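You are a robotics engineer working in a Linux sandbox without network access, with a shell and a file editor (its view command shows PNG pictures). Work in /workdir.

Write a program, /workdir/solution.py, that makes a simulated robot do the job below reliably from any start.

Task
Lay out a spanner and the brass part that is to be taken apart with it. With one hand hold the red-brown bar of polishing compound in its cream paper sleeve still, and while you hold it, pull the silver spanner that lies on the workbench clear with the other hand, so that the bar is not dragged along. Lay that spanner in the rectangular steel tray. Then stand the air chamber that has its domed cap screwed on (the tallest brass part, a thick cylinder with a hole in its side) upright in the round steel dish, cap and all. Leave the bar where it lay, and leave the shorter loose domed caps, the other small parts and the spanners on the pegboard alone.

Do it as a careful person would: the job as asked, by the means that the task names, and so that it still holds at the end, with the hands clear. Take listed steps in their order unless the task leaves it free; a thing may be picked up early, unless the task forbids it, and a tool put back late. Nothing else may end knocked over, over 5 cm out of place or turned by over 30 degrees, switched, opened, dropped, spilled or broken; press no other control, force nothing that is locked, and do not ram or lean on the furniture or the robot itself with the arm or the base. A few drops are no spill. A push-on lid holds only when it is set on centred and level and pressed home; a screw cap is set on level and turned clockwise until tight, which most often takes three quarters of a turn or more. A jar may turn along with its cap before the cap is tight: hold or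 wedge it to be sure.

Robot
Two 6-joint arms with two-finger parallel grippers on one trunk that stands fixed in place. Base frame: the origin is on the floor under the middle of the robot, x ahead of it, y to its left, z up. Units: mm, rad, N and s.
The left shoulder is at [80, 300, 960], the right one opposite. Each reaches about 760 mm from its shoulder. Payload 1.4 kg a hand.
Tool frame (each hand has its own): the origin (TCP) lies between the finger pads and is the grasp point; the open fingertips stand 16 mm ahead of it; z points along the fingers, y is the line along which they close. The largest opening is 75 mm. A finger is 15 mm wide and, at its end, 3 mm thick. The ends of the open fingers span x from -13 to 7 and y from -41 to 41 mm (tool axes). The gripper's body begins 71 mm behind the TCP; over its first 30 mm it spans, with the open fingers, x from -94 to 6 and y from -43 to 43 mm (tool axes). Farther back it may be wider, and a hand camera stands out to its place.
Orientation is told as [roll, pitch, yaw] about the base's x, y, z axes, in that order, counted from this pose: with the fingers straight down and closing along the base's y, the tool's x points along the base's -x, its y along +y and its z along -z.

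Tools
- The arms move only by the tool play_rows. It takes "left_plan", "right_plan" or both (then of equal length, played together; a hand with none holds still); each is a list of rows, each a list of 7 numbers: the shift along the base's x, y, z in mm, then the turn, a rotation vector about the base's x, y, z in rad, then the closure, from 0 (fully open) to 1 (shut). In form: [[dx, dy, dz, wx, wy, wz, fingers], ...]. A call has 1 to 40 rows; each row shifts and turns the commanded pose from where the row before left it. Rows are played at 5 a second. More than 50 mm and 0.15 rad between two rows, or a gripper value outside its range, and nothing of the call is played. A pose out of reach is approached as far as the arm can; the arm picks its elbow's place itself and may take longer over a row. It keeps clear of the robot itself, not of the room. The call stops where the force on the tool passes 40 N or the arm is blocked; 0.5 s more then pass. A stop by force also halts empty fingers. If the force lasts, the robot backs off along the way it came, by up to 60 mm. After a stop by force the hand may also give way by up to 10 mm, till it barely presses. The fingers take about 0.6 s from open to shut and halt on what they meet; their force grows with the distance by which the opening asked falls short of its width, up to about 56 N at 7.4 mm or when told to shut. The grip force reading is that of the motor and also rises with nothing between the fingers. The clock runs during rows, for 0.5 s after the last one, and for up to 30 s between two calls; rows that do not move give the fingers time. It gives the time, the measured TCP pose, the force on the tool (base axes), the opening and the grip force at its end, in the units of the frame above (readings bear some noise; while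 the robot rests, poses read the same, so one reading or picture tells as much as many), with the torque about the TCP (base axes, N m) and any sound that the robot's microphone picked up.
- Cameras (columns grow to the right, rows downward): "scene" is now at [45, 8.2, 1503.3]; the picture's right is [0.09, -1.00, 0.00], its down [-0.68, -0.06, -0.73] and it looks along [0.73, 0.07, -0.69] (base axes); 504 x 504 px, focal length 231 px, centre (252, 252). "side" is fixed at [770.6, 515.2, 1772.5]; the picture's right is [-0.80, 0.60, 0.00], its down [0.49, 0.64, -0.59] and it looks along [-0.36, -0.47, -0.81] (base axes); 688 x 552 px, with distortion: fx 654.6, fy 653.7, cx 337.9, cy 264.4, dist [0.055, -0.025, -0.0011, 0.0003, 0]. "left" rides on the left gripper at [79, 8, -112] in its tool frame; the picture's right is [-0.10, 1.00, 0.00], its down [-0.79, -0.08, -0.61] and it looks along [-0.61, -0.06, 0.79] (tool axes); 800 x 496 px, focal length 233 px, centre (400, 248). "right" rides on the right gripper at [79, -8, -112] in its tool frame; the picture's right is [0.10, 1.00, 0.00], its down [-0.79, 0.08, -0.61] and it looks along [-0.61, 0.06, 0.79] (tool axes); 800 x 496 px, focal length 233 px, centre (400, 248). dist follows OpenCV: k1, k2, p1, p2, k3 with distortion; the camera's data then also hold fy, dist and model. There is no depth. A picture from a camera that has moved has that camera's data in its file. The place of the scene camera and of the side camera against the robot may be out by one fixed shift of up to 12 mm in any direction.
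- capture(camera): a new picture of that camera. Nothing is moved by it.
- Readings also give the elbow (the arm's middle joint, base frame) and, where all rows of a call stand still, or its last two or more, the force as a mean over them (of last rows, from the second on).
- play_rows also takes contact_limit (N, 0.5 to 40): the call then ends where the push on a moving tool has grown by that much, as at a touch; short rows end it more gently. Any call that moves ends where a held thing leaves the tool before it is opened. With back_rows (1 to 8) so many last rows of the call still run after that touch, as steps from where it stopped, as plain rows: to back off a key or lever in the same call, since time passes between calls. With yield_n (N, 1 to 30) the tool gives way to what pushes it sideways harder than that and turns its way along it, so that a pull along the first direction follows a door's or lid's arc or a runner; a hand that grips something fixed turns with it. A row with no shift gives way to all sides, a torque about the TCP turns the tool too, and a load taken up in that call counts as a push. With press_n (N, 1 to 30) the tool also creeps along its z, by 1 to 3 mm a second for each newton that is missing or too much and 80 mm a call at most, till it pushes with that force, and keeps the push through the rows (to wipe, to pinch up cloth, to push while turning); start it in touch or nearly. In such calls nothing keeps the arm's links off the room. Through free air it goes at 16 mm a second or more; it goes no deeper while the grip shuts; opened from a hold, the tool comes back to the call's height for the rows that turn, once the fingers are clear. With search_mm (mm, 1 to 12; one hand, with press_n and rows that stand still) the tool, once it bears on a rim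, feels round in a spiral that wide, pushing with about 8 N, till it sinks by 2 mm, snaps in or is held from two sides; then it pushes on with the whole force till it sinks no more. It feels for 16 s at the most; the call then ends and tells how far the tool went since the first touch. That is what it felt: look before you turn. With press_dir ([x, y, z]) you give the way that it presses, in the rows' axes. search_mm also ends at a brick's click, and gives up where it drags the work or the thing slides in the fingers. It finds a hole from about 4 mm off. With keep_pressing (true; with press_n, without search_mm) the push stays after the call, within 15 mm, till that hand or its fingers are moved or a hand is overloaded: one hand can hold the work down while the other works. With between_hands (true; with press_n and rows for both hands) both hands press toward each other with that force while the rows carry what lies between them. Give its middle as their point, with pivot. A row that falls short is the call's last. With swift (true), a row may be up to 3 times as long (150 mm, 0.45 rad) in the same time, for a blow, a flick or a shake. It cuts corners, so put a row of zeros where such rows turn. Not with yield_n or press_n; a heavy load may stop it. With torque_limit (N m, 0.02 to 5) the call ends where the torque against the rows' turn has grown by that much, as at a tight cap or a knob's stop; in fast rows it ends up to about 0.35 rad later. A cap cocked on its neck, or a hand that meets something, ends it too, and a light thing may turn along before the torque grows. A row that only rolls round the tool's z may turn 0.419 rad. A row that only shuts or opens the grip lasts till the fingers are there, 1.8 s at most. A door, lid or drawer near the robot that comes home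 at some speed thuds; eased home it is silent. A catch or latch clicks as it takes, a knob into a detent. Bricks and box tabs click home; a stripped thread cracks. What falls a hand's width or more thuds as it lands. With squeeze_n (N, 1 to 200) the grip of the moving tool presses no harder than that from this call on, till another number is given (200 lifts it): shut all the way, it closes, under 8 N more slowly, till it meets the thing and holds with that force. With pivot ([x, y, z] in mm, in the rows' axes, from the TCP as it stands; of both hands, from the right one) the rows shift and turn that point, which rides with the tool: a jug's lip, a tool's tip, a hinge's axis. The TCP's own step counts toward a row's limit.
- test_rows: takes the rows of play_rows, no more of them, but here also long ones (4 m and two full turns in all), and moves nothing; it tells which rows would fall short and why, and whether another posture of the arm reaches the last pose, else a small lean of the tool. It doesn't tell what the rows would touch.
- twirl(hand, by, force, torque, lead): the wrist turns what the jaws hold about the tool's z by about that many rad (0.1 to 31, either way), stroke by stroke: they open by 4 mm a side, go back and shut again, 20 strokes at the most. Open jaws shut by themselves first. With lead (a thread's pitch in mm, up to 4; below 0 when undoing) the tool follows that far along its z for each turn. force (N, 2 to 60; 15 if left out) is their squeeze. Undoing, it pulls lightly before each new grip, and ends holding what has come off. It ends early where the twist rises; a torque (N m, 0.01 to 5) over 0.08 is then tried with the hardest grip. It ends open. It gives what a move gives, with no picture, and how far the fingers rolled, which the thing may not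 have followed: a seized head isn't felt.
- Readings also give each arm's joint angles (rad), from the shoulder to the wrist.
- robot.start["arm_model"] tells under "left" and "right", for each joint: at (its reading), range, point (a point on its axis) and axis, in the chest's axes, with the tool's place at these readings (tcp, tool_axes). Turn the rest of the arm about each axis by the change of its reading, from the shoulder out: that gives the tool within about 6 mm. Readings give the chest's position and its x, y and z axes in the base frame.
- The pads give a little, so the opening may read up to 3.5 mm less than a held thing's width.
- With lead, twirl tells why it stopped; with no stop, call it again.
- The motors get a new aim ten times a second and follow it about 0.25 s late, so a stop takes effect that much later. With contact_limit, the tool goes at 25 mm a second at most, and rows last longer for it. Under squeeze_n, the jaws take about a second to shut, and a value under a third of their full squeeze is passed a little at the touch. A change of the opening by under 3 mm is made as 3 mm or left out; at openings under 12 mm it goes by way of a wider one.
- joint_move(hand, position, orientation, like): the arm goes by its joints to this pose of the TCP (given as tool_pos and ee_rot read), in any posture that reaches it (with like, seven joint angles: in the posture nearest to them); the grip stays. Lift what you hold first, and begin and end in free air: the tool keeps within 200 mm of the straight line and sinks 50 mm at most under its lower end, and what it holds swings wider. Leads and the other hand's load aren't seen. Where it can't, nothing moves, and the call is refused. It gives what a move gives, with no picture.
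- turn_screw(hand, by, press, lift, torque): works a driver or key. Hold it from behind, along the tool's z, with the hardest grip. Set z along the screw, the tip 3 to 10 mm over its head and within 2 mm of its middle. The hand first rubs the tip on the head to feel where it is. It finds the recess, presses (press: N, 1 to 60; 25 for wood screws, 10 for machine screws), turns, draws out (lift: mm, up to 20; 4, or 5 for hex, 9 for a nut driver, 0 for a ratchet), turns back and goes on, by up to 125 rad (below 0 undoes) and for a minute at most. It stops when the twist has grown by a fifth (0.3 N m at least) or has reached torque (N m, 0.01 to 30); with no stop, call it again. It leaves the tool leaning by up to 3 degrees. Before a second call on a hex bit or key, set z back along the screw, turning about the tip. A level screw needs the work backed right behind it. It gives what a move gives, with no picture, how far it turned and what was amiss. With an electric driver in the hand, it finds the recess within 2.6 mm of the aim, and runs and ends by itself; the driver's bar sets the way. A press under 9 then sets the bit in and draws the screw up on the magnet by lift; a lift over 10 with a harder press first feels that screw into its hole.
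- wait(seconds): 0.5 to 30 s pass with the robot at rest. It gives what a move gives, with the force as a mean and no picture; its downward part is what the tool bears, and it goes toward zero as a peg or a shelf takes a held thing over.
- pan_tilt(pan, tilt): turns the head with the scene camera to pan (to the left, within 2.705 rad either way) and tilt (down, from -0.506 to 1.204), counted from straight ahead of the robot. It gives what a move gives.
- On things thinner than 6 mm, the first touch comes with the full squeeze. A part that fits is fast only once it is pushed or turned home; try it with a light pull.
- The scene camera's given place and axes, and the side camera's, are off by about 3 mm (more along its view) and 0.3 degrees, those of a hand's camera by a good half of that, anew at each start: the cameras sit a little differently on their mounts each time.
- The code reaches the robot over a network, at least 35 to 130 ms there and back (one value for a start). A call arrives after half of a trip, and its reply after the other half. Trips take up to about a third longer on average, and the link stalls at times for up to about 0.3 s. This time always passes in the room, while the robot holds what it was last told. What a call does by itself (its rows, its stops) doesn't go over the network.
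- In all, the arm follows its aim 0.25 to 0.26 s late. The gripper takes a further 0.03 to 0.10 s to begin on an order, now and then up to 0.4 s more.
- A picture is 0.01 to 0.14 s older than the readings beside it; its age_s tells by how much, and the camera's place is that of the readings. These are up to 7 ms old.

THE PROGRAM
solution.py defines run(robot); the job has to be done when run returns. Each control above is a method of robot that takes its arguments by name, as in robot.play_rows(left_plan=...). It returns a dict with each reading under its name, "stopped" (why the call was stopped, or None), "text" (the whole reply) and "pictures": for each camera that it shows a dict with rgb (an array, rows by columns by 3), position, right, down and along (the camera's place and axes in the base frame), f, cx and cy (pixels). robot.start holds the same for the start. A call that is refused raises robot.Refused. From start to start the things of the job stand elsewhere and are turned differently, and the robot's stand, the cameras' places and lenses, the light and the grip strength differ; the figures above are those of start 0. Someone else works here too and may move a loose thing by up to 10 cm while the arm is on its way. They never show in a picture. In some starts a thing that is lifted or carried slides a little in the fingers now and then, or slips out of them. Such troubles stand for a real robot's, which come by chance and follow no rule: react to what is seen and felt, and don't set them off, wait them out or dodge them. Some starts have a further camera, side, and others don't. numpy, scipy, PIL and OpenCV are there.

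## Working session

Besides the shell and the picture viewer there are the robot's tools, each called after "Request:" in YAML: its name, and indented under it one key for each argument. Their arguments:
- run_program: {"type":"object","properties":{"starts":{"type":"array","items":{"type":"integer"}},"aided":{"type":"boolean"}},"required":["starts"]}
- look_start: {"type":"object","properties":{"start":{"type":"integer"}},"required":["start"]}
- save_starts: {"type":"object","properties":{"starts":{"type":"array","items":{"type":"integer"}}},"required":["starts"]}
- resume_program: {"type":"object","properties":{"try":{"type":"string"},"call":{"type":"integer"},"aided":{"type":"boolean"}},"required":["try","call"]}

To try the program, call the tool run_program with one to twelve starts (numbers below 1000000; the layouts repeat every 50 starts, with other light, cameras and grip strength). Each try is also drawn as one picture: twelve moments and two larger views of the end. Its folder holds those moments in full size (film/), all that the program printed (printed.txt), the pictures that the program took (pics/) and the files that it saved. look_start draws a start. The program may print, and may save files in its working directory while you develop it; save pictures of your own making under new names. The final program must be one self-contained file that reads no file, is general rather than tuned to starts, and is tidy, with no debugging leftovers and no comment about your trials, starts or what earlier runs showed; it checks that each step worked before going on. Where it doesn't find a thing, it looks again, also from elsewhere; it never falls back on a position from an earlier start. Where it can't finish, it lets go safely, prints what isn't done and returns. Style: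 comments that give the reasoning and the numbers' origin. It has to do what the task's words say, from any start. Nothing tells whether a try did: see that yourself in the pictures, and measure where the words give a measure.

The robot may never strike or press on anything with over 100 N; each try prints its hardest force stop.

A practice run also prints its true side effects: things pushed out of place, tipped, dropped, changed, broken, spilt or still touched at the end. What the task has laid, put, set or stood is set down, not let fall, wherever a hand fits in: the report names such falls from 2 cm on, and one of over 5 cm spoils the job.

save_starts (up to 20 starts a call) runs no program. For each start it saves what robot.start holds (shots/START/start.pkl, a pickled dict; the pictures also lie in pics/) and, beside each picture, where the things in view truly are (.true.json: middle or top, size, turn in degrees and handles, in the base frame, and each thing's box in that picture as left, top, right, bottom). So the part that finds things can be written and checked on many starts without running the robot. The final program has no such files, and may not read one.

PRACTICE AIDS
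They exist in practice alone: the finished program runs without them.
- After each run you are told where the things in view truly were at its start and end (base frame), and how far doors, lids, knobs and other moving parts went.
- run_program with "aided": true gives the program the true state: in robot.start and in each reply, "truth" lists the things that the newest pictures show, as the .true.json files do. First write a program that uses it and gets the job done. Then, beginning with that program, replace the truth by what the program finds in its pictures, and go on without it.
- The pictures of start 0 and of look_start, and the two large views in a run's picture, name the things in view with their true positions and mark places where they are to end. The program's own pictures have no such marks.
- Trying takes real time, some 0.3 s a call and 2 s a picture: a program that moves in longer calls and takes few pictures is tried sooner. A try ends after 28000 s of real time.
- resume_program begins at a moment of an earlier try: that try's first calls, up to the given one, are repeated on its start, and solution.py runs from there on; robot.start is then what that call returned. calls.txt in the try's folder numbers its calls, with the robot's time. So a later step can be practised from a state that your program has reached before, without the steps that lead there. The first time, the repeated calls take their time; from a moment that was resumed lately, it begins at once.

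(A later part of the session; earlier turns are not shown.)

```bash
cd /workdir; cat src/a_head.py src/b_view.py src/c_shapes.py
```

```text
"""Lay the spanner in the tray while the bar is held, then stand the air chamber in the dish.

Units are mm, rad and N. Places are told in the bench map: the base frame as the head camera
sees it. The hands' readings are several degrees off, so each hand picture is matched to the
mottling of the bench top in that map, which tells where the hand truly is.
"""
from collections import namedtuple
from contextlib import suppress

import cv2
import numpy as np
from scipy.interpolate import interp1d
from scipy.spatial import cKDTree
from scipy.spatial.distance import cdist
from scipy.spatial.transform import Rotation

BENCH = 880.0                       # height of the bench top; the fingers confirm it by touch
EX, EY, UP = np.eye(3)
HANDS = {"left": 1, "right": -1}    # the side of the base's y that each shoulder is on


class Setback(Exception):
    """A step did not work out, and is worth another try."""


class NoRoom(Setback):
    """No grip or no way is free."""


class GiveUp(Exception):
    """The job cannot be taken further."""


# ---------------------------------------------------------------- poses
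# A pose is a 4 x 4 matrix. All helpers also take stacks of them.

def unit(v):
    return v / np.maximum(np.linalg.norm(v, axis=-1, keepdims=True), 1e-9)


def dot(a, b):
    return (a * b).sum(-1)


def pose(shift=(0, 0, 0), axes=np.eye(3)):
    shift = np.asarray(shift, float)
    out = np.zeros(np.broadcast_shapes(shift.shape[:-1], axes.shape[:-2]) + (4, 4))
    out[..., :3, :3], out[..., :3, 3], out[..., 3, 3] = axes, shift, 1
    return out


def turn(vector):
    vector = np.asarray(vector, float)
    matrices = Rotation.from_rotvec(vector.reshape(-1, 3)).as_matrix()
    return matrices.reshape(vector.shape[:-1] + (3, 3))


def about(axis, angle):
    return turn(np.multiply.outer(angle, axis))


def place(T):
    return T[..., :3, 3]


def axes(T):
    return T[..., :3, :3]


def apply(T, points):
    return points @ np.swapaxes(axes(T), -1, -2) + place(T)[..., None, :]


def moved(T, shift=(0, 0, 0), spin=(0, 0, 0)):
    """T shifted, and turned about its own origin, in the outer frame's axes."""
    return pose(place(T) + shift, turn(spin) @ axes(T))


def step_to(A, B):
    """The shift and the rotation vector that take A to B, as six numbers."""
    spin = Rotation.from_matrix(axes(B) @ np.swapaxes(axes(A), -1, -2)).as_rotvec()
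    return np.concatenate([place(B) - place(A), spin], -1)


def apart(A, B):
    step = step_to(A, B)
    return np.linalg.norm(step[..., :3], axis=-1), np.linalg.norm(step[..., 3:], axis=-1)


def between(A, B, shares):
    steps = np.multiply.outer(shares, step_to(A, B))
    return moved(A, steps[..., :3], steps[..., 3:])


def combinations(*values):
    return [v.ravel() for v in np.meshgrid(*values, indexing="ij")]


# ---------------------------------------------------------------- pictures

def blur(image, sigma):
    return cv2.GaussianBlur(image, (0, 0), sigma)


def sample(image, uv):
    """Image values at any array of (column, row); zero outside the image."""
    flat = np.asarray(uv, np.float32).reshape(-1, 2)
    # cv2.remap takes no more than 32767 rows or columns, hence the folding.
    folded = np.pad(flat, ((0, -len(flat) % 1024), (0, 0))).reshape(-1, 1024, 2)
    values = cv2.remap(image, folded, None, cv2.INTER_LINEAR).reshape((-1,) + image.shape[2:])
    return values[:len(flat)].reshape(uv.shape[:-1] + image.shape[2:])


def disc(radius):
    return cv2.getStructuringElement(cv2.MORPH_ELLIPSE, (2 * radius + 1,) * 2)


class View:
    """One picture with its camera's pose. Log colours make all cues free of the exposure."""

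    def __init__(self, picture):
        self.log = np.log(picture["rgb"].astype(np.float32) + 8)
        red, green, blue = np.moveaxis(blur(self.log, 0.6), 2, 0)
        self.colour = np.dstack([(red + green + blue) / 3, red - green, green - blue])
        self.ground = None          # the bare bench's colour in each cell of the bench map
        self.camera = pose(picture["position"], Rotation.from_matrix(np.column_stack(
            [picture["right"], picture["down"], picture["along"]])).as_matrix())
        self.focal = picture["f"]
        self.centre = np.array([picture["cx"], picture["cy"]]) - 0.5
        self.free = np.pad(np.ones(np.subtract(self.log.shape[:2], 4), np.float32), 2)
        self.fields = {}

    def project(self, points):
        local = (points - place(self.camera)) @ axes(self.camera)
        return local[..., :2] * self.focal / np.maximum(local[..., 2:], 1e-3) + self.centre

    def hide(self, points):
        """Leave out of all judging what the convex hull of these points covers."""
        ahead = points[(points - place(self.camera)) @ self.camera[:3, 2] > 10]
        if len(ahead):
            hull = cv2.convexHull(np.clip(self.project(ahead), -5000, 5000).astype(np.int32))
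            cv2.polylines(cv2.fillConvexPoly(self.free, hull, 0), [hull], True, 0, 5)
            self.fields = {}

    def edges(self, sigma):
        """Per pixel: the edge direction at twice its angle, and whether the pixel is of use.

        Doubling the angle drops the edge's sign, as steel may be lighter or darker than its
        ground. The strength levels off softly, so that glints don't outvote faint outlines.
        """
        sigma = round(2 * sigma) / 2
        if sigma not in self.fields:
            dy, dx = np.gradient(blur(self.log, 0.8), axis=(0, 1))
            xx, xy, yy = [(a * b).mean(2) for a, b in ((dx, dx), (dx, dy), (dy, dy))]
            tensor = np.dstack([xx - yy, 2 * xy, xx + yy]) * self.free[..., None]
            grain = max(np.median(xx + yy), 0.006 ** 2)
            if sigma:
                tensor = blur(tensor, sigma)
            power = tensor[..., 2:] + 1e-9
            strength = np.sqrt(power) / (np.sqrt(power) + 3 * np.sqrt(grain))
            self.fields[sigma] = np.dstack([tensor[..., :2] / power * strength, self.free])
        return self.fields[sigma]


class BenchMap:
    """The bench top as the head camera saw it, laid out flat."""

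    CELL = 2.0                          # finer than the head camera's 3 mm a pixel
    CORNER = np.array([260.0, -760.0])  # the map covers all that the arms can reach

    def __init__(self, view):
        x, y = np.meshgrid(np.arange(350) * self.CELL, np.arange(760) * self.CELL)
        self.cells = np.dstack([x + self.CORNER[0], y + self.CORNER[1], 0 * x + BENCH])
        self.mottling, self.smooth = self.flatten(view)
        self.bare = self.bare_in(view)
        self.learn_ground(view)

    @classmethod
    def cell_of(cls, points):
        return (points[..., :2] - cls.CORNER) / cls.CELL

    def bare_in(self, view):
        """The cells in which a view shows the bare bench."""
        smooth = self.flatten(view)[1] > 0
        # Most of what is smooth 450 to 700 mm ahead is bench; its hue tells the rest of it.
        hue = sample(blur(view.colour, 1), view.project(self.cells))[..., 1:]
        ahead = smooth & (abs(self.cells[..., 0] - 575) < 125)
        if not ahead.any():
            return ahead
        alike = smooth & (abs(hue - np.median(hue[ahead], 0)) < (0.09, 0.2)).all(2)
        # The floors of tray and dish are smooth too, but are islands of under 20000 mm2.
        _, labels, stats, _ = cv2.connectedComponentsWithStats(alike.astype(np.uint8))
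        return alike & (stats[labels, cv2.CC_STAT_AREA] * self.CELL ** 2 > 25000)

    def clutter(self, views, known):
        """Points 8 mm apart that fill whatever else may stand on the bench.

        A line of sight that ends on bare bench has passed through air, and nothing stands over
        air. The known things, given as points, count as air, and so does all before the bench.
        """
        bare = [np.float32(self.bare_in(view)) for view in views]
        behind_edge = np.maximum.accumulate(cv2.dilate(bare[0], np.ones((151, 1))), 1)
        in_sight = sample(views[0].free, views[0].project(self.cells))
        standing = cv2.erode(np.uint8(behind_edge * in_sight), disc(6))
        for points in known:
            hull = cv2.convexHull(self.cell_of(points).astype(np.int32))
            cv2.polylines(cv2.fillConvexPoly(standing, hull, 0), [hull], True, 0, 16)
        standing, found = standing[::4, ::4], []
        for height in range(0, 200, 8):
            level = self.cells[::4, ::4] + height * UP
            for view, mask in zip(views, bare):
                eye = place(view.camera)
                landing = eye + (level - eye) * (eye[2] - BENCH) / max(eye[2] - BENCH - height, 1)
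                standing = standing * (sample(mask, self.cell_of(landing)) < 0.5)
            # Stains and shadows come out as slivers or up to 16 mm high, and are not counted.
            standing = cv2.morphologyEx(standing, cv2.MORPH_OPEN, np.ones((3, 3)))
            if height > 16:
                found.append(level[standing > 0])
        return np.concatenate(found)

    def learn_ground(self, view):
        """Sheen and shade change the bench's colour from place to place and view to view."""
        uv = view.project(self.cells)
        weight = (self.bare * (sample(view.free, uv) > 0.99)).astype(np.float32)[..., None]
        colour = sample(view.colour, uv) * weight
        overall = colour.sum((0, 1)) / (weight.sum() + 1e-6)
        sigma = 35 / self.CELL
        view.ground = (blur(colour, sigma) + 0.01 * overall) / (blur(weight, sigma)[..., None] + 0.01)

    def flatten(self, view):
        """The mottling that a view shows in each cell, and the cells where it shows it."""
        uv = view.project(self.cells)
        offset = self.cells - place(view.camera)
        depth = offset @ view.camera[:3, 2]
        pixel_length = depth / view.focal * np.linalg.norm(offset, axis=2) / -offset[..., 2]
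        grey = view.log.mean(2)
        # Near a hand camera a cell spans several pixels, which must be averaged first.
        grey = np.where(depth < 0.6 * self.CELL * view.focal,
                        sample(blur(grey, 1.6), uv), sample(blur(grey, 0.6), uv))
        # Mottles are about 15 mm across and change by under 3 % a mm; things have steeper edges.
        seen = (sample(view.free, uv) > 0.99) & (pixel_length < 9)
        steep = np.hypot(*np.gradient(blur(grey, 1))) > 0.03 * self.CELL
        smooth = cv2.erode((seen & ~steep).astype(np.uint8), disc(2))
        smooth = cv2.morphologyEx(smooth, cv2.MORPH_OPEN, disc(3)).astype(np.float32)

        def mean(values, mm):
            return blur(values * smooth, mm / self.CELL) / (blur(smooth, mm / self.CELL) + 1e-4)

        # A band pass removes grain and lighting; damping by its local power tames shadows.
        band = mean(grey, 2.5) - mean(grey, 12)
        power = mean(band ** 2, 15)
        usual = np.median(power[smooth > 0]) if smooth.any() else 1.0
        return (2 * band * np.sqrt(usual) / (power + usual) * smooth).astype(np.float32), smooth

    def register(self, view, tcp, guess=None):
        """Put a hand's view where its mottling matches the map's.

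        Returns the correction (shift, and turn about the TCP) and the correlation reached.
        Without a guess, all turns up to 9 degrees are tried.
        """
        as_read = view.camera
        lever = place(as_read) - tcp

        def camera(fix):
            return pose(tcp + fix[:3] + turn(fix[3:]) @ lever, turn(fix[3:]) @ axes(as_read))

        def rays(fix, count):
            view.camera = camera(fix)
            values, smooth = self.flatten(view)
            chosen = np.flatnonzero(smooth)
            chosen = chosen[::len(chosen) // count + 1]
            offsets = self.cells.reshape(-1, 3)[chosen] - place(view.camera)
            return offsets @ turn(fix[3:]), values.ravel()[chosen]

        def landing(fix, directions):
            spin = turn(fix[3:])
            eye, down = tcp + fix[:3] + spin @ lever, directions @ spin.T
            return self.cell_of(eye + down * (BENCH - eye[2]) / np.minimum(down[:, 2:], -1e-3))

        def refine(fix, directions, values, layers):
            # Gauss-Newton, tied weakly to the start so that a narrow view cannot wander off.
            start, tie = fix, 10 / np.array([12, 12, 12, 0.05, 0.05, 0.05]) ** 2
            nudges = np.diag([0.1, 0.1, 0.1, 1e-4, 1e-4, 1e-4])
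            for _ in range(12):
                cells = landing(fix, directions)
                found = sample(layers, cells)
                mapped, slope, weight = found[:, 0], found[:, 1:3], found[:, 3]
                match = weight @ (values * mapped) / np.sqrt(
                    (weight @ values ** 2 + 20) * (weight @ mapped ** 2 + 20))
                miss = values - match * mapped
                jacobian = np.array([dot(landing(fix + n, directions) - cells, slope) / n.sum()
                                     for n in nudges])
                weighted = jacobian * weight / (1 + miss ** 2)
                fix = fix + np.linalg.solve(weighted @ jacobian.T * max(match, 0.3) + np.diag(tie),
                                            weighted @ miss - tie * (fix - start))
            return fix, match

        def layers_of(mottling):
            return np.dstack([mottling, *np.gradient(mottling)[::-1],
                              cv2.erode(self.smooth, disc(1))])

        coarse = layers_of(blur(self.mottling, 1.5))
        directions, values = rays(np.zeros(6) if guess is None else guess, 3000)
        if len(values) < 300:
            return guess, 0.0
        starts = [guess]
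        if guess is None:
            spins = np.radians(np.transpose(combinations(*[np.arange(-9, 9.1, 1.5)] * 3)))
            tries = np.pad(spins[np.linalg.norm(spins, axis=1) < np.radians(9.1)], ((0, 0), (3, 0)))
            fits = [values @ sample(coarse, landing(t, directions))[:, 0] for t in tries]
            starts = tries[np.argsort(fits)[-30:]]
        fix = max((refine(s, directions, values, coarse) for s in starts), key=lambda r: r[1])[0]
        fix, match = refine(fix, *rays(fix, 20000), layers_of(self.mottling))
        view.camera = camera(fix)
        self.learn_ground(view)
        return fix, match


# ---------------------------------------------------------------- the things' shapes
# Sizes were measured in close-up pictures. Each thing's frame has its origin under its middle,
# on the surface that it rests on, and x along its length.

def line(start, end, spacing):
    count = max(2, int(np.linalg.norm(np.subtract(end, start)) / spacing) + 1)
    return np.linspace(start, end, count)


def arc(x, y, radius, start, end, z, spacing):
    count = max(3, int(np.radians(abs(end - start)) * radius / spacing) + 1)
    angle = np.radians(np.linspace(start, end, count))
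    return np.column_stack([x + radius * np.cos(angle), y + radius * np.sin(angle), 0 * angle + z])


def rectangle(half_x, half_y, corner, z, spacing):
    """A rectangle with round corners, counter-clockwise."""
    bends = [arc(sx * (half_x - corner), sy * (half_y - corner), corner, a, a + 90, z, spacing)
             for sx, sy, a in ((1, 1, 0), (-1, 1, 90), (-1, -1, 180), (1, -1, 270))]
    sides = [line(bends[i - 1][-1], bends[i][0], spacing)[:-1] for i in range(4)]
    return np.concatenate([part for pair in zip(sides, bends) for part in pair])


def lattice(xs, ys, zs):
    return np.column_stack(combinations(xs, ys, zs)).astype(float)


# Colours as ranges of (brightness, red over green, green over blue), in natural logs, less
# those of the bare bench nearby. They span what the head and hand cameras show of each.
GROUND = ((-0.6, -0.05, -0.2), (0.15, 0.05, 0.1))
CREAM = ((0.35, -0.08, -0.15), (1.4, 0.1, 0.15))
RED_BROWN = ((-0.6, 0.15, -0.1), (0.5, 0.8, 0.25))
STEEL = ((0.25, -0.15, -0.3), (1.6, 0.1, 0.03))
DULL_STEEL = ((-0.2, -0.15, -0.45), (1.4, 0.1, -0.03))
BRASS = ((-1.1, 0.08, 0.1), (0.0, 0.4, 0.55))
COLOUR_SLACK = np.array([0.15, 0.05, 0.08])


class Shape:
    """What a thing looks like, and the room that it takes.

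    edges    polylines that show in a picture
    feet     counter-clockwise polylines that show only on the side that faces the camera
    patches  pairs of points and the colour to be seen there
    solid    points that fill the thing, for keeping clear of it
    period   the turn about z after which it looks the same; 0 for a round thing
    """

    def __init__(self, edges, patches, solid, period, feet=()):
        lines = list(edges) + list(feet)
        self.points = np.concatenate([(c[1:] + c[:-1]) / 2 for c in lines])
        self.tangents = unit(np.concatenate([np.diff(c, axis=0) for c in lines]))
        self.is_foot = np.arange(len(self.points)) >= sum(len(c) - 1 for c in edges)
        self.patches, self.solid, self.period = patches, solid, period
        self.middle = (solid.min(0) + solid.max(0)) / 2
        self.lengthwise = EX if period else UP

    def underside(self, T):
        """How high the thing's lowest point is above the bench."""
        return apply(T, self.solid)[:, 2].min() - BENCH

    def yaw_range(self, T):
        """A round thing that has fallen over is no longer the same all round."""
        return self.period or 2 * np.pi * (T[2, 2] < 0.9)

    def varied(self, T, steps):
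        """Poses from rows of a shift and a turn about the thing's middle."""
        return moved(T @ pose(self.middle), steps[:, :3], steps[:, 3:]) @ pose(-self.middle)

    def facing(self, poses, eye):
        """The poses in which the edges and patches are drawn for this eye."""
        return poses

    def contour(self, poses, eye, every):
        """Points on the edges at these poses, their directions, and which of them show."""
        turned = np.swapaxes(axes(poses), -1, -2)
        points, tangents = apply(poses, self.points[::every]), self.tangents[::every] @ turned
        outward = np.cross(self.tangents[::every], UP) @ turned
        return points, tangents, ~self.is_foot[::every] | (dot(outward, eye - points) > 0)


class TurnedShape(Shape):
    """A domed part turned about its z. It is drawn for an eye on its -x side and follows the
    eye round; the dome's outline also tips to stay square to the line of sight."""

    def __init__(self, edges, patches, solid, dome_height, dome_radius):
        self.dome_centre = dome_height * UP
        dome = arc(0, 0, dome_radius, -90, 90, 0, 3)[:, ::-1] + self.dome_centre
        super().__init__(edges + [dome], patches, solid, 0)
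        self.on_dome = np.arange(len(self.points)) > len(self.points) - len(dome)

    def facing(self, poses, eye):
        axis = poses[:, :3, 2]
        side = unit(np.cross(axis, place(poses) - eye))
        return pose(place(poses), np.stack([np.cross(side, axis), side, axis], 2))

    def contour(self, poses, eye, every):
        poses = self.facing(poses, eye)
        points, tangents, shown = super().contour(poses, eye, every)
        centre = apply(poses, self.dome_centre[None])
        sight, side = unit(centre[:, 0] - eye), poses[:, :3, 1]
        tipped = np.stack([sight, side, np.cross(sight, side)], 1)
        dome = self.on_dome[::every]
        points[:, dome] = centre + (self.points[::every][dome] - self.dome_centre) @ tipped
        tangents[:, dome] = self.tangents[::every][dome] @ tipped
        return points, tangents, shown


def spanner_shape():
    # 174 long: a ring of 21 x 9 at -x, a shaft 12.5 wide whose middle is 3.8 above the bench,
    # and a head of 30 x 6.5 whose 13 jaw is set at 15 degrees.
    x = np.arange(-66, 62, 2.5)
    half_width = np.interp(x, (-66, -45, 25, 48, 61), (6.4, 5.9, 6.4, 7.1, 9))
    shaft = [np.column_stack([x, s * half_width, 0 * x + 3.8]) for s in (1, -1)]
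    ring = [arc(-76.5, 0, 10.5, 0, 360, 8, 2), arc(-76.5, 0, 7.2, 0, 360, 9, 2)]
    ring_feet = [arc(-76.5, 0, 10.5, 45, 315, 0.3, 2), arc(-76.5, 0, 7.2, 360, 0, 0.3, 2)]
    head = pose((74.5, 0, 0), about(UP, np.radians(15)))
    jaws = [apply(head, line(start, (-1.9, s * 6.6, 6.5), 2))
            for s in (1, -1) for start in ((-5.3, 0, 6.5), (12, s * 6.6, 6.5))]
    cheeks, cheek_feet = [[apply(head, arc(0, 0, 15, *span, z, 2))
                           for span in ((33, 135), (-135, -33))] for z in (5.5, 0.3)]
    edges = shaft + ring + jaws + cheeks
    along = np.linspace(-55, 55, 8)
    patches = [(lattice(along, [0], [5]), STEEL), (lattice(along, [-19, 19], [2]), GROUND)]
    return Shape(edges, patches, np.concatenate(edges + ring_feet)[::2], 2 * np.pi,
                 ring_feet + cheek_feet)


def bar_shape():
    # 120 x 36 x 26; the sleeve ends 36 short of the +x end.
    return Shape([rectangle(60, 18, 1.5, 25.5, 3), line((24, -18, 26), (24, 18, 26), 3)],
                 [(lattice([-52, -30, -8, 15], [-11, 0, 11], [26]), CREAM),
                  (lattice([33, 50], [-9, 0, 9], [26]), RED_BROWN)],
                 lattice(np.linspace(-60, 60, 21), np.linspace(-18, 18, 7), [2, 10, 18, 26]),
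                 2 * np.pi, feet=[rectangle(60, 18, 1.5, 0.5, 6)])


def tray_shape():
    # 170 x 115 x 22 over the rim.
    return Shape([rectangle(84.5, 57, 13, 21.5, 4)],
                 [(lattice([-50, -17, 17, 50], [-25, 0, 25], [12]), STEEL)],
                 np.concatenate([rectangle(84, 56.5, 13, z, 4) for z in (2, 12, 22)]), np.pi)


def dish_shape():
    # 150 across and 42 high.
    return Shape([arc(0, 0, 74.5, 0, 360, 41.5, 4)],
                 [(lattice([-35, 0, 35], [-35, 0, 35], [42]), DULL_STEEL),
                  (arc(0, 0, 95, 0, 360, 30, 40), GROUND)],
                 np.concatenate([arc(0, 0, 74, 0, 360, z, 4) for z in (2, 16, 29, 42)]), 0)


def chamber_shape():
    # A body of 30 x 42 with a flange at its foot, and on it a cap 25 across with a knurled band;
    # 87 high in all.
    flanks = [line((0, s * r, z0), (0, s * r, z1), 2.5) for s in (1, -1)
              for r, z0, z1 in ((14.6, 2, 42), (12.5, 42, 74))]
    bands = [arc(0, 0, r, 100, 260, z, 3)
             for r, z in ((15, 0.5), (15, 3.5), (14.2, 42), (13.8, 49.5), (13.8, 52.5))]
    solid = np.concatenate([arc(0, 0, 15 if z < 80 else 7, 0, 360, z, 6)
                            for z in np.linspace(0, 87, 12)])
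    patches = [(lattice([0], [-6, 6], [0, 12, 24, 36]), BRASS),
               (lattice([0], [-5, 5], [48, 58, 68]), BRASS),
               (lattice([0], [-26, 26], [0, 15, 30, 45]), GROUND)]
    return TurnedShape(flanks + bands, patches, solid, 74.5, 13)


SHAPES = {"bar": bar_shape(), "spanner": spanner_shape(), "tray": tray_shape(),
          "dish": dish_shape(), "chamber": chamber_shape()}


# ---------------------------------------------------------------- finding things

# edges   how well the picture's edges fit the pose       score   the same times the colours' fit
Sighting = namedtuple("Sighting", "pose edges score")


def likeness(shape, views, poses, slack):
    """How well the views' edges follow the shape's at each pose: 0 by chance, near 1 at best.

    Edges count up to about slack mm away. What no view shows counts as chance.
    """
    every = max(1, int(slack))
    total, shown, full = np.zeros(len(poses)), np.zeros(len(poses)), np.ones(len(poses))
    for view in views:
        eye = place(view.camera)
        distance = np.linalg.norm(place(poses).mean(0) - eye)
        field = view.edges(0.4 * slack * view.focal / distance)
        for first in range(0, len(poses), 4000):
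            part = slice(first, first + 4000)
            points, tangents, facing = shape.contour(poses[part], eye, every)
            uv = view.project(points)
            du, dv = np.moveaxis(view.project(points + tangents) - uv, -1, 0)
            found = sample(field, uv)
            agree = (found[..., 0] * (dv * dv - du * du) - found[..., 1] * 2 * du * dv)
            total[part] += dot(agree / (du * du + dv * dv + 1e-9), facing)
            shown[part] += dot(found[..., 2], facing)
            full[part] = facing.sum(1)
    return total / np.maximum(shown, 0.6 * full * len(views))


def patch_fit(view, poses, points, colours):
    """How many of the points show a colour in the given range, and how many are in view."""
    uv = view.project(apply(poses, points))
    ground = sample(view.ground, BenchMap.cell_of(place(poses)))
    colour = sample(view.colour, uv) - ground[:, None]
    excess = (colour - np.clip(colour, *colours)) / COLOUR_SLACK
    free = sample(view.free, uv)
    return dot(np.exp(-np.minimum(dot(excess, excess), 20)), free), free.sum(1)


def colour_fit(shape, views, poses):
    """From 0 to 1: how well the shape's patches have their colours at each pose."""
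    # A thing that is off the bench is in the tray or the dish, and has no bare bench beside it.
    on_bench = shape.underside(poses[0]) < 2
    patches = [patch for patch in shape.patches if on_bench or patch[1] is not GROUND]
    fit = 1.0
    for patch in patches:
        right, shown = np.sum([patch_fit(view, shape.facing(poses, place(view.camera)), *patch)
                               for view in views], 0)
        fit = fit * right / (shown + 1e-3)
    return fit ** (1 / len(patches))


def polish(shape, views, start):
    """Climb to the pose near start at which the edges fit best."""
    # A turn of 1/60 rad moves a thing's outline by about 1 mm.
    moves = [np.r_[EX, 0, 0, 0], np.r_[EY, 0, 0, 0]]
    if shape.yaw_range(start):
        moves.append(np.r_[0, 0, 0, UP / 60])
        if shape.underside(start) > 2:
            # What lies off the bench may be at any height, and have one end up on a rim.
            crosswise = unit(np.cross(UP, axes(start) @ shape.lengthwise))
            moves += [np.r_[UP, 0, 0, 0], np.r_[0, 0, 0, crosswise / 60]]
    pattern = np.transpose(combinations(*[(0, -1, 1)] * len(moves))) @ moves
    best = start
    for slack in (4, 2, 1, 0.5, 0.25):
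        for _ in range(8):
            tries = shape.varied(best, pattern * slack * 0.7)
            scores = likeness(shape, views, tries, slack)
            best = tries[scores.argmax()]
            if scores.argmax() == 0:
                break
    return Sighting(best, scores.max(), scores.max() * colour_fit(shape, views, best[None])[0])


def search(shape, views, about_there, reach):
    """Sightings of a thing that rests as in about_there, within reach of that in x and y.

    The first view proposes poses, by colours and then by edges; all views together judge them.
    """
    step, view = 5.0, views[0]
    x, y = combinations(*[np.arange(-r, r + 1, step) for r in reach])
    shifts = np.column_stack([x, y, np.zeros((len(x), 4))])
    # Where bare bench shows at the thing's middle, no turn of it needs trying.
    core = shape.middle + lattice([-3, 3], [-3, 3], [0])
    bare, shown = patch_fit(view, shape.varied(about_there, shifts), core, GROUND)
    shifts = shifts[(bare < 0.9 * shown) | (np.hypot(x, y) < 2 * step)]
    # Turns of 0.13 rad move the ends of the longest things by no more than a step.
    yaws = np.arange(0, max(shape.yaw_range(about_there), 0.1), 0.13)
    poses = np.concatenate([shape.varied(about_there, shifts + np.r_[0, 0, 0, yaw * UP])
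                            for yaw in yaws])
    tint = np.concatenate([colour_fit(shape, [view], part)
                           for part in np.array_split(poses, len(poses) // 5000 + 1)])
    shortlist = np.argsort(-tint)[:10000]
    poses = poses[shortlist]
    scores = likeness(shape, [view], poses, step) * tint[shortlist]
    middles = place(poses @ pose(shape.middle))
    # Either end may be the one in front: the ends differ only in small details.
    ends = np.outer([0, np.pi] if yaws[-1] > np.pi else [0], np.r_[0, 0, 0, UP])
    found = []
    for _ in range(5):
        best = scores.argmax()
        scores[np.linalg.norm(middles - middles[best], axis=1) < 15] = -1
        found += [polish(shape, views, start) for start in shape.varied(poses[best], ends)]
    return found
```

```bash
cd /workdir; cat src/d_arm.py src/e_plan.py
```

```text
# ---------------------------------------------------------------- the arms

DOWN = np.diag([-1.0, 1.0, -1.0])   # the tool's axes with the fingers straight down
WIDEST, EMPTY = 75.0, 7.0           # the fingers' opening at most, and with nothing between them
CORNERS = 0.8 * lattice((-1, 1), (-1, 1), (-1, 1))  # stand in for a unit sphere's outline


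def leaning(yaw, pitch, tilt=0):
    """Tool axes, from degrees: the fingers point down, are pitched toward the heading yaw, and
    the line along which they close is tilted out of level."""
    angles = np.stack(np.broadcast_arrays(yaw, tilt, -np.asarray(pitch)), -1)
    return Rotation.from_euler("ZXY", angles, degrees=True).as_matrix() @ DOWN


def beads(start, end, count, radius):
    """A row of spheres as (x, y, z, radius)."""
    centres = np.moveaxis(np.linspace(start, end, count), 0, -2)
    return np.concatenate([centres, np.full(centres.shape[:-1] + (1,), radius)], -1)


def carried(T, spheres):
    centres = apply(T, spheres[:, :3])
    return np.concatenate([centres, np.broadcast_to(spheres[:, 3:], centres.shape[:-1] + (1,))], -1)


def hand_parts(opening):
    """The two fingers, the gripper's body and the camera as spheres in the tool frame.

    A finger is a triangular plate that widens from x = -13..7 at its tip to -94..7 at its root.
    """
    rows = ((13, -10, 2, 3), (3, -19, 3, 4), (-8, -28, 3, 5), (-20, -39, 3, 6),
            (-33, -62, 4, 9), (-48, -81, 4, 13))
    fingers = [np.concatenate([beads((back, s * (opening / 2 + r), z),
                                     (7 - r, s * (opening / 2 + r), z), count, r)
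                               for z, back, count, r in rows]) for s in (1, -1)]
    body = [beads((-76, y, -78), (-12, y, -78), 3, 21) for y in (-28, 0, 28)]
    motor = beads((-44, 0, -105), (-44, 0, -170), 3, 34)
    camera = [beads((5, 0, -113), (60, 0, -113), 4, 11), beads((88, -7, -113), (88, 7, -113), 2, 19)]
    return fingers + [np.concatenate(body + [motor]), np.concatenate(camera)]


class Arm:
    """One arm: its geometry, how far its readings are off, and its plain moves."""

    # Lengths and joint ranges as in robot.start["arm_model"]. The angles are counted as turn of
    # the shoulder, lean of the upper arm, elbow, and the wrist's pitch, swing and roll.
    UPPER, FORE, CRANK, WRIST = 264.0, np.hypot(245, 60), np.arctan2(60, 245), 74.0
    WRIST_TO_TCP = np.array([44.0, 0, 166.2])
    # The elbow keeps a bend of 0.25 rad, which leaves 4 mm of reach to make up for its sag.
    LOWEST = np.array([-2.5, -1.536, CRANK + 0.25, -1.536, -1.536, -2.059])
    HIGHEST = np.array([2.5, 2.059, 3.054, 1.536, 1.536, 2.059])

    def __init__(self, robot, hand):
        self.robot, self.hand, self.side = robot, hand, HANDS[hand]
        self.base = np.array([60, 300 * self.side, 960.0])
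        self.shift, self.spin = np.zeros((2, 3))    # from the pose as read to the true one
        self.closure = 0.0
        self.load = None        # the name of what is carried
        self.first_seat = None  # its pose in the tool frame when it was gripped
        self.seat = None        # the same as last seen
        self.note(robot.start)

    def note(self, reply):
        lean = Rotation.from_euler("xyz", reply[self.hand + "_ee_rot"]).as_matrix()
        self.read = pose(reply[self.hand + "_tool_pos"], lean @ DOWN)
        self.opening = reply[self.hand + "_opening"]

    def heading(self, tcp):
        offset = place(tcp) - self.base
        return about(UP, np.arctan2(offset[..., 1], offset[..., 0]))

    def corrected(self, tcp, sign=1):
        """The true pose for one as read, or with sign -1 the other way round. The error in
        angle stays much the same when it is turned along with the shoulder."""
        return moved(tcp, sign * self.shift, self.heading(tcp) @ (sign * self.spin))

    @property
    def tcp(self):
        return self.corrected(self.read)

    def is_truly_at(self, tcp):
        self.shift, spin = np.split(step_to(self.read, tcp), 2)
        self.spin = spin @ self.heading(self.read)

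    def joints(self, tcp):
        """The joint angles for true poses. Out of reach, the elbow comes out straight."""
        read = self.corrected(tcp, -1)
        x, z = read[..., :3, 0], read[..., :3, 2]
        wrist = place(read) - axes(read) @ self.WRIST_TO_TCP - self.base
        yaw = np.arctan2(wrist[..., 1], wrist[..., 0])
        ahead = about(UP, yaw)[..., 0]
        swing = np.arcsin(np.clip(dot(z, np.cross(UP, ahead)), -1, 1))
        pitch = np.arctan2(dot(z, ahead), z[..., 2]) % (2 * np.pi)
        out = dot(wrist, ahead) - 20 - self.WRIST * np.sin(pitch)
        high = wrist[..., 2] - self.WRIST * np.cos(pitch)
        bend = np.arccos(np.clip((out ** 2 + high ** 2 - self.UPPER ** 2 - self.FORE ** 2)
                                 / (2 * self.UPPER * self.FORE), -1, 1))
        lean = np.arctan2(out, high) - np.arctan2(self.FORE * np.sin(bend),
                                                  self.UPPER + self.FORE * np.cos(bend))
        unrolled = np.cos(pitch)[..., None] * ahead - np.sin(pitch)[..., None] * UP
        roll = np.arctan2(dot(np.cross(unrolled, x), z), dot(unrolled, x))
        elbow = bend + self.CRANK
        return np.stack([yaw, lean, elbow, pitch - lean - elbow, swing, roll], -1)

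    def leeway(self, joints):
        """How far the nearest joint is from its limit."""
        return np.minimum(joints - self.LOWEST, self.HIGHEST - joints).min(-1)

    def posture(self, joints):
        """The true tool poses at these joint angles, and the links as rows of spheres."""
        yaw, lean, elbow, bow, swing, roll = np.moveaxis(joints, -1, 0)
        ahead, pitch = about(UP, yaw)[..., 0], lean + elbow + bow

        def ray(angle):
            return np.sin(angle)[..., None] * ahead + np.cos(angle)[..., None] * UP

        at_shoulder = self.base + 20 * ahead
        at_elbow = at_shoulder + self.UPPER * ray(lean)
        at_bow = at_elbow + self.FORE * ray(lean + elbow - self.CRANK)
        at_wrist = at_bow + self.WRIST * ray(pitch)
        z = np.cos(swing)[..., None] * ray(pitch) + np.sin(swing)[..., None] * np.cross(UP, ahead)
        unrolled = ray(pitch + np.pi / 2)
        x = np.cos(roll)[..., None] * unrolled + np.sin(roll)[..., None] * np.cross(z, unrolled)
        tool = np.stack([x, np.cross(z, x), z], -1)
        # The links' radii include 8 mm for their places being known less well than the hand's.
        links = [beads(at_shoulder, at_elbow, 5, 48), beads(at_elbow, at_bow, 6, 45),
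                 beads(at_wrist, at_wrist - 45 * unrolled, 2, 40)]
        return self.corrected(pose(at_wrist + tool @ self.WRIST_TO_TCP, tool)), links

    def spheres(self, joints, opening):
        tcp, links = self.posture(joints)
        return np.concatenate([carried(tcp, np.concatenate(hand_parts(opening)))] + links, -2)

    def play(self, steps, closures=None, **options):
        """Play rows of six numbers, with the present closure unless others are given."""
        closures = [self.closure] * len(steps) if closures is None else closures
        rows = np.column_stack([steps, closures]).tolist()
        for first in range(0, len(rows), 40):
            reply = self.robot.play_rows(**{self.hand + "_plan": rows[first:first + 40]}, **options)
            self.note(reply)
            if self.load and self.opening < EMPTY:
                raise Setback(f"the {self.load} has slipped out")
            if reply["stopped"]:
                raise Setback(reply["stopped"])

    def follow(self, path, pace, pause=0):
        """Follow true poses at up to pace mm a row. The rows start from the pose as read, so the
        lead that the command has over the soft joints is kept."""
        path = np.concatenate([self.read[None], self.corrected(path, -1)])
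        shift, spin = apart(path[:-1], path[1:])
        progress = np.r_[0, np.cumsum(np.maximum(shift / pace, spin / min(0.13, pace / 200)))]
        path = path[np.searchsorted(progress, np.linspace(0, progress[-1], int(progress[-1]) + 2))]
        self.play(np.pad(step_to(path[:-1], path[1:]), ((0, pause), (0, 0))))

    def line_to(self, goal, pace=15):
        """A straight move, and a row's rest in which the joints creep to their place."""
        self.follow(between(self.tcp, goal, np.linspace(0, 1, 200)), pace, pause=1)

    def distance(self, goal, way):
        return dot(place(self.tcp) - place(goal), way)

    def withdraw(self, way, distance):
        """Friction swallows up to 30 mm when the arm turns back, so the rest is asked for again."""
        start = self.tcp
        for _ in range(5):
            if self.distance(start, way) < distance - 6:
                self.line_to(moved(start, distance * way), 12)

    def align(self, goal, way, tolerance):
        """Bring the hand onto the line that leads from the goal along way."""
        for _ in range(6):
            aim = moved(goal, self.distance(goal, way) * way)
            shift, spin = apart(self.tcp, aim)
            if shift < tolerance and spin < tolerance / 80:
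                break
            self.line_to(between(self.tcp, aim, 0.8))

    def descend(self, goal, way, until):
        """Come down the line that leads from the goal along way, until that far before the goal
        or until something bears the hand. Returns the distance left.

        The force reading jumps with the joints' friction, so a touch is told by the hand falling
        behind its command instead; the arm gives by about 1 mm for 0.4 N. All steps go the same
        way, and friction takes its share only once, at the outset.
        """
        left, behind, under_way = self.distance(goal, way), 0, False
        while left > until + 1.5 and behind < (30 if not under_way else 7 if left < 6 else 16):
            step = min(np.clip(left / 2, 5, 20), left - until)
            # Steering a hand that is held up would only wind up its joints.
            start = self.tcp if under_way and behind > 3 else moved(goal, left * way)
            self.line_to(moved(start, -step * way), 10)
            made = left - self.distance(goal, way)
            left, behind = left - made, max(behind + step - made, 0)
            if made > step / 2 and not under_way:
                behind, under_way = 0, True
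        return left

    def set_fingers(self, opening, squeeze=200):
        """The fingers go by 6 mm a row, so that they nudge a thing into line and don't knock it."""
        count = int(abs(opening - self.opening) / 6) + 1
        openings = np.r_[np.linspace(self.opening, opening, count + 1)[1:], [opening] * 3]
        closures = np.clip(1 - openings / WIDEST, 0, 1)
        self.closure = closures[-1]
        self.play(np.zeros((len(closures), 6)), closures, squeeze_n=squeeze)
# ---------------------------------------------------------------- choosing grips and paths

# poses    tool poses in the thing's frame        held     the same once the fingers have shut
# costs    how awkward each of them is            pinch    where the pads bear, in the tool frame
# width    of the thing between the pads          opening  of the fingers on their way in
# squeeze  in N                                   stand_off, lift   the free way before and after
Grips = namedtuple("Grips", "poses held costs pinch width opening squeeze stand_off lift")
TIPS, PADS = np.array([-3, 0, 12.0]), np.array([-4, 0, 0.0])


def across(offset, yaw, pitch, tilt, middle, tip_height, opening):
    """Grips on a long thing whose middle is at that height, at offsets along it."""
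    tool = leaning(yaw, pitch, tilt)
    poses = pose(np.outer(offset, EX) + middle * UP - tool @ TIPS, tool)
    # Each is slid in the fingers' plane until the lowest corner of a fingertip is at its height.
    lowest = apply(poses, lattice((-13, 7), (-opening / 2, opening / 2), [16]))[..., 2].min(1)
    rise = UP - tool[:, 2:, 1] * tool[:, :, 1]
    return moved(poses, rise * ((tip_height - lowest) / rise[:, 2])[:, None])


def bar_grips():
    # Beyond a tilt of 25 degrees the upper fingertip would land on the bar, not beside it.
    offset, yaw, pitch, tilt = combinations(np.linspace(-48, 48, 5), (0, 180),
                                            np.arange(-30, 51, 10), np.linspace(-24, 24, 9))
    poses = across(offset, yaw, pitch, tilt, 15, 5, 62)
    costs = (offset / 70) ** 2 + (tilt / 12) ** 2 + ((pitch - 15) / 50) ** 2
    return Grips(poses, poses, costs, TIPS, 36, 62, 14, 65, 0)


def spanner_grips():
    # The fingertips go down to the bench, as the shaft is only 5 thick. Far out, the wrist can't
    # stand square to a spanner that lies crosswise; the shutting fingers then swivel it into line.
    # They ride up on it ever more easily as that angle grows, hence its steep cost.
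    offset, yaw, pitch, tilt, swivel = combinations(
        np.linspace(-45, 45, 7), (0, 180), np.arange(-24, 49, 8), (-6, 0, 6), np.arange(-32, 33, 8))
    costs = (offset / 30) ** 2 + (tilt / 4) ** 2 + ((pitch - 10) / 40) ** 2 + (swivel / 10) ** 2
    return Grips(across(offset, yaw + swivel, pitch, tilt, 4, 0, 20),
                 across(offset, yaw, pitch, tilt, 4, 0, 20), costs, TIPS, 12.5, 48, 40, 55, 45)


def chamber_grips():
    # The body is taken rather than the cap, and deep rather than with the fingertips; shallow
    # grips and steep pitches are there for a chamber that has fallen over.
    height, depth, yaw, pitch = combinations((30, 64), (0, 8), np.arange(0, 360, 15),
                                             np.arange(-90, 101, 10))
    tool = leaning(yaw, pitch)
    poses = pose(np.outer(height, UP) - tool @ PADS - tool[:, :, 2] * depth[:, None], tool)
    costs = 2 * (height > 42) + depth / 8 + ((pitch - 35) / 30) ** 2
    return Grips(poses, poses, costs, PADS, 28, 60, 25, 90, 55)


GRIPS = {"bar": bar_grips(), "spanner": spanner_grips(), "chamber": chamber_grips()}
HOMES = {"spanner": "tray", "chamber": "dish"}
# Where they come to rest, in the frame of their home. The spanner is longer than the tray and
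# fits only along a diagonal. The floors are 4 and 14 above the bench.
RESTS = {"spanner": pose(4 * UP, about(UP, np.radians([30, -30, 150, -150]))),
         "chamber": pose(14 * UP, about(UP, np.radians(np.arange(0, 360, 15))))}
TOPPLED = pose((-43, 0, 14.5), about(EY, np.pi / 2))   # the chamber on its side
RELAY = 6.0     # the cost of setting a thing down on the way to take it anew
NOTHING = np.zeros((0, 3))


def way_out(tcp):
    """The direction in the fingers' plane that is midway between upward and back along them."""
    y, z = tcp[..., :3, 1], tcp[..., :3, 2]
    return unit(UP - y[..., 2:] * y - z)


def backed_off(tcp, distance):
    return moved(tcp, distance * way_out(tcp))


def specks(name, poses):
    """The named thing at these poses, as spheres of no size."""
    return carried(poses, np.pad(SHAPES[name].solid[::4], ((0, 0), (0, 1))))


def gap_to_points(spheres, tree, horizon=90):
    return (tree.query(spheres[..., :3], distance_upper_bound=horizon)[0] - spheres[..., 3]).min(-1)


def gap_to_spheres(spheres, others):
    gaps = (cdist(spheres[..., :3].reshape(-1, 3), others[:, :3]) - others[:, 3]).min(1)
    return (gaps.reshape(spheres.shape[:-1]) - spheres[..., 3]).min(-1)


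def tightness(gap):
    """The cost of passing something by that many mm."""
    return np.where(gap > 2, 4 * np.maximum(1 - gap / 20, 0) ** 2, np.inf)


class Room:
    """Where everything is, and what the arms can do there."""

    def __init__(self, arms):
        self.arms = arms
        self.things = {}
        self.clutter = cKDTree(NOTHING)
        self.front_edge = None  # the x at which the bench begins
        self.tried = []         # tool poses that have been gone for; a second try takes another

    def other(self, arm):
        return next(a for a in self.arms if a is not arm)

    def solid(self, name):
        in_hand = [arm.tcp @ arm.seat for arm in self.arms if arm.load == name]
        return apply(in_hand[0] if in_hand else self.things[name], SHAPES[name].solid)

    def gaps(self, spheres, without=None):
        """How far sets of spheres stay from the known things and from the clutter, whose
        outline is drawn some 8 mm too wide."""
        points = [self.solid(name) for name in self.things if name != without]
        return (gap_to_points(spheres, cKDTree(np.concatenate(points + [NOTHING]))),
                gap_to_points(spheres, self.clutter) + 8)

    def gap_to_arm(self, spheres, arm):
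        """Between the two arms both their errors count, which takes another 10 mm."""
        return gap_to_spheres(spheres, arm.spheres(arm.joints(arm.tcp), arm.opening)) - 10

    def strain(self, arm, name, tcps, alone=False, roughly=False):
        """The cost of having the open hand at each pose round the named thing, of coming there
        and of lifting from there; infinite where that can't be done.

        Alone, the other arm is left out; roughly, only the joints' ranges are minded.
        """
        grips = GRIPS[name]
        joints = arm.joints(np.stack([tcps, backed_off(tcps, grips.stand_off),
                                      moved(tcps, grips.lift * UP)]))
        leeway = arm.leeway(joints).min(0)
        able = leeway > 0.02
        costs = np.where(able, 3 * np.maximum(1 - leeway / 0.3, 0) ** 2, np.inf)
        if roughly or not able.any():
            return costs
        for tried in self.tried:
            # 40 mm or 0.3 rad away, most of this cost is gone.
            costs += 1.5 * np.exp(-(((tcps - tried) / (0.4, 0.4, 0.4, 40)) ** 2).sum((-1, -2)))
        spheres = arm.spheres(joints[:, able], grips.opening)
        gap, to_clutter = self.gaps(spheres, name)
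        if not alone:
            gap = np.minimum(gap, self.gap_to_arm(spheres, self.other(arm)))
        # The fingertips may touch the bench; the rest must keep off it.
        height = spheres[..., 2] - spheres[..., 3] - BENCH
        gap = np.minimum(gap, np.where((spheres[..., 3] < 5) & (height > -8), 20, height).min(-1))
        # Clutter may be lower than it seems, so it makes a pose dear but doesn't rule it out.
        costs[able] += tightness(gap.min(0)) + 2 * np.maximum(1 - to_clutter.min(0) / 15, 0) ** 2
        return costs

    def taking(self, arm, name, alone=False):
        """The cost of each grip on the thing as it lies now."""
        grips = GRIPS[name]
        tcps = self.things[name] @ grips.poses
        costs = grips.costs + self.strain(arm, name, tcps, alone)
        swivelled = np.isfinite(costs) & (grips.poses != grips.held).any((1, 2))
        if swivelled.any():
            after = tcps[swivelled] @ np.linalg.inv(grips.held[swivelled])
            costs[swivelled] += tightness(np.minimum(*self.gaps(specks(name, after), name)) - 5)
        return costs

    def rests(self, name):
        return self.things[HOMES[name]] @ RESTS[name]

    def homing(self, arm, name, held):
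        """The cost of putting the thing home with each of these grips."""
        kinds, kind = np.unique(held, axis=0, return_inverse=True)
        return self.strain(arm, name, self.rests(name)[:, None] @ kinds, alone=True).min(0)[kind]

    def waysides(self, name):
        """Free spots on the bench where the thing may be set down to be taken anew, and the cost
        of bringing it home from each."""
        grips = GRIPS[name]
        x, y, yaw = combinations(np.arange(360, 561, 40), np.arange(-360, 361, 45), np.arange(12))
        spots = pose(np.column_stack([x, y, 0 * x + BENCH]), about(UP, yaw * np.pi / 6))
        points = specks(name, spots)
        gap = np.minimum(*self.gaps(points, name))
        spots = spots[(gap > 25) & (np.percentile(points[..., 0], 15, axis=1) > self.front_edge)]
        onward = np.full(len(spots), np.inf)
        for arm in self.arms:
            homing = grips.costs + self.homing(arm, name, grips.held)
            best = np.argsort(homing)[:12]
            again = self.strain(arm, name, spots[:, None] @ grips.poses[best], alone=True)
            onward = np.minimum(onward, RELAY + (again + homing[best]).min(1))
        return spots[np.isfinite(onward)], onward[np.isfinite(onward)]

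    def bringing(self, arm, name, alone=False):
        """The cost of each grip for taking the thing home, if need be by way of a wayside."""
        held = GRIPS[name].held
        taking = self.taking(arm, name, alone)
        able = np.flatnonzero(np.isfinite(taking))
        costs = np.full(len(held), np.inf)
        if len(able):
            costs[able] = taking[able] + self.homing(arm, name, held[able])
        if costs.min() > taking.min() + RELAY:
            spots, onward = self.waysides(name)
            for grip in able[np.argsort(taking[able])[:200]]:
                aside = self.strain(arm, name, spots @ held[grip], roughly=True) + onward
                costs[grip] = min(costs[grip], taking[grip] + aside.min(initial=np.inf))
        return costs

    def share_out(self):
        """Which arm is to hold the bar, and how, so that the other can get at the spanner."""
        def room_taken(arm, name, chosen):
            tcps = self.things[name] @ GRIPS[name].poses[chosen]
            if name == "spanner":
                tcps = np.stack([tcps, backed_off(tcps, GRIPS[name].stand_off)])
            return arm.spheres(arm.joints(tcps), GRIPS[name].opening)

        least, best = np.inf, None
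        for holder in self.arms:
            puller = self.other(holder)
            holds = self.taking(holder, "bar", alone=True)
            pulls = self.bringing(puller, "spanner", alone=True)
            able = np.flatnonzero(np.isfinite(pulls))
            pulling = room_taken(puller, "spanner", able)
            for hold in np.argsort(holds):
                hopeful = holds[hold] + pulls[able] < least
                if not hopeful.any():
                    break
                gap = gap_to_spheres(pulling[:, hopeful], room_taken(holder, "bar", hold)).min(0)
                costs = holds[hold] + pulls[able][hopeful] + tightness(gap - 14)
                if costs.min() < least:
                    least, best = costs.min(), (holder, hold)
        if best is None:
            raise NoRoom("the bar and the spanner can't be reached together")
        return best

    def pull_goal(self, arm):
        """Where to draw the held spanner to, level over the bench: away from the bar, rather
        toward the tray, and as far as there is room for, 120 mm at most."""
        heading, length = combinations(np.arange(16) * np.pi / 8, (0, 30, 60, 90, 120))
        pulls = about(UP, heading)[..., 0] * length[:, None]
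        paths = moved(arm.tcp, np.linspace(0, 1, 13)[:, None, None] * pulls)
        joints = arm.joints(np.concatenate([paths, moved(paths[-1:], GRIPS["spanner"].lift * UP)]))
        # At the outset things or a joint's limit may be close; they only must not get closer.
        gaps, leeway = self.clearance(arm, joints, bench=False), arm.leeway(joints)
        free = ((gaps >= np.minimum(gaps[0] - 1, 20)).all(0)
                & (leeway >= np.minimum(leeway[0], 0.1)).all(0))
        ends = specks("spanner", paths[-1] @ arm.seat)
        free &= np.percentile(ends[..., 0], 15, axis=1) > self.front_edge
        from_bar = gap_to_points(ends, cKDTree(self.solid("bar")), np.inf)
        from_tray = np.linalg.norm(place(paths[-1]) - place(self.things["tray"]), axis=1)
        return paths[-1, np.argmax(np.where(free, from_bar + length / 2 - from_tray / 2, -np.inf))]

    def clearance(self, arm, joints, bench=True):
        """How far the arm and its load stay from everything."""
        spheres = arm.spheres(joints, arm.opening)
        if arm.load:
            load = specks(arm.load, arm.posture(joints)[0] @ arm.seat)
            spheres = np.concatenate([spheres, load], -2)
        gaps = [*self.gaps(spheres, arm.load), self.gap_to_arm(spheres, self.other(arm))]
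        return np.min(gaps + [(spheres[..., 2] - spheres[..., 3]).min(-1) - BENCH] * bench, 0)

    def path(self, arm, goal):
        """True poses from the hand to the goal: straight lines in joint space, by way of two
        postures that are drawn at random, mostly higher and nearer than the ends."""
        ends = arm.joints(np.array([arm.tcp, goal]))
        at_ends = np.minimum(self.clearance(arm, ends), 30) - 2
        random = np.random.default_rng(0)
        best, least = None, np.inf
        for spread in (0, 0.05, 0.1, 0.2, 0.3, 0.45, 0.6):
            swerve = random.normal((0, -1, 0.3, 0.5, 0, 0), 0.7, (40 if spread else 1, 2, 6))
            shares = random.uniform(0, 0.3, swerve.shape[:2] + (1,))
            ways = np.clip(ends + shares * (ends[::-1] - ends) + spread * swerve,
                           np.minimum(arm.LOWEST + 0.03, ends.min(0)),
                           np.maximum(arm.HIGHEST - 0.03, ends.max(0)))
            for first, second in ways:
                corners = np.array([ends[0], first, second, ends[1]])
                # 0.03 rad at a joint moves the hand by 20 mm at most.
                progress = np.r_[0, np.cumsum(abs(np.diff(corners, axis=0)).max(1) + 1e-6)]
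                if 100 * progress[-1] > least:
                    continue
                along = interp1d(progress, corners, axis=0)
                joints = along(np.linspace(0, progress[-1], int(progress[-1] / 0.03) + 2))
                # The hand trails its command by up to 20 mm, so 30 are asked for on the way.
                way = np.linalg.norm(place(arm.posture(joints)[0])[:, None]
                                     - place(np.array([arm.tcp, goal])), axis=2)
                gap = self.clearance(arm, joints)
                lack = (np.minimum((at_ends + 0.15 * way).min(1), 30) - gap).max()
                cost = 100 * progress[-1] + 8 * max(lack, 0)
                if cost < least and gap.min() > min(6, at_ends.min() - 2):
                    best, least, least_lack = along(np.linspace(0, progress[-1], 600)), cost, lack
            if best is not None and least_lack < 2:
                break
        if best is None:
            raise NoRoom(f"no way is free for the {arm.hand} hand")
        return arm.posture(best)[0]
```

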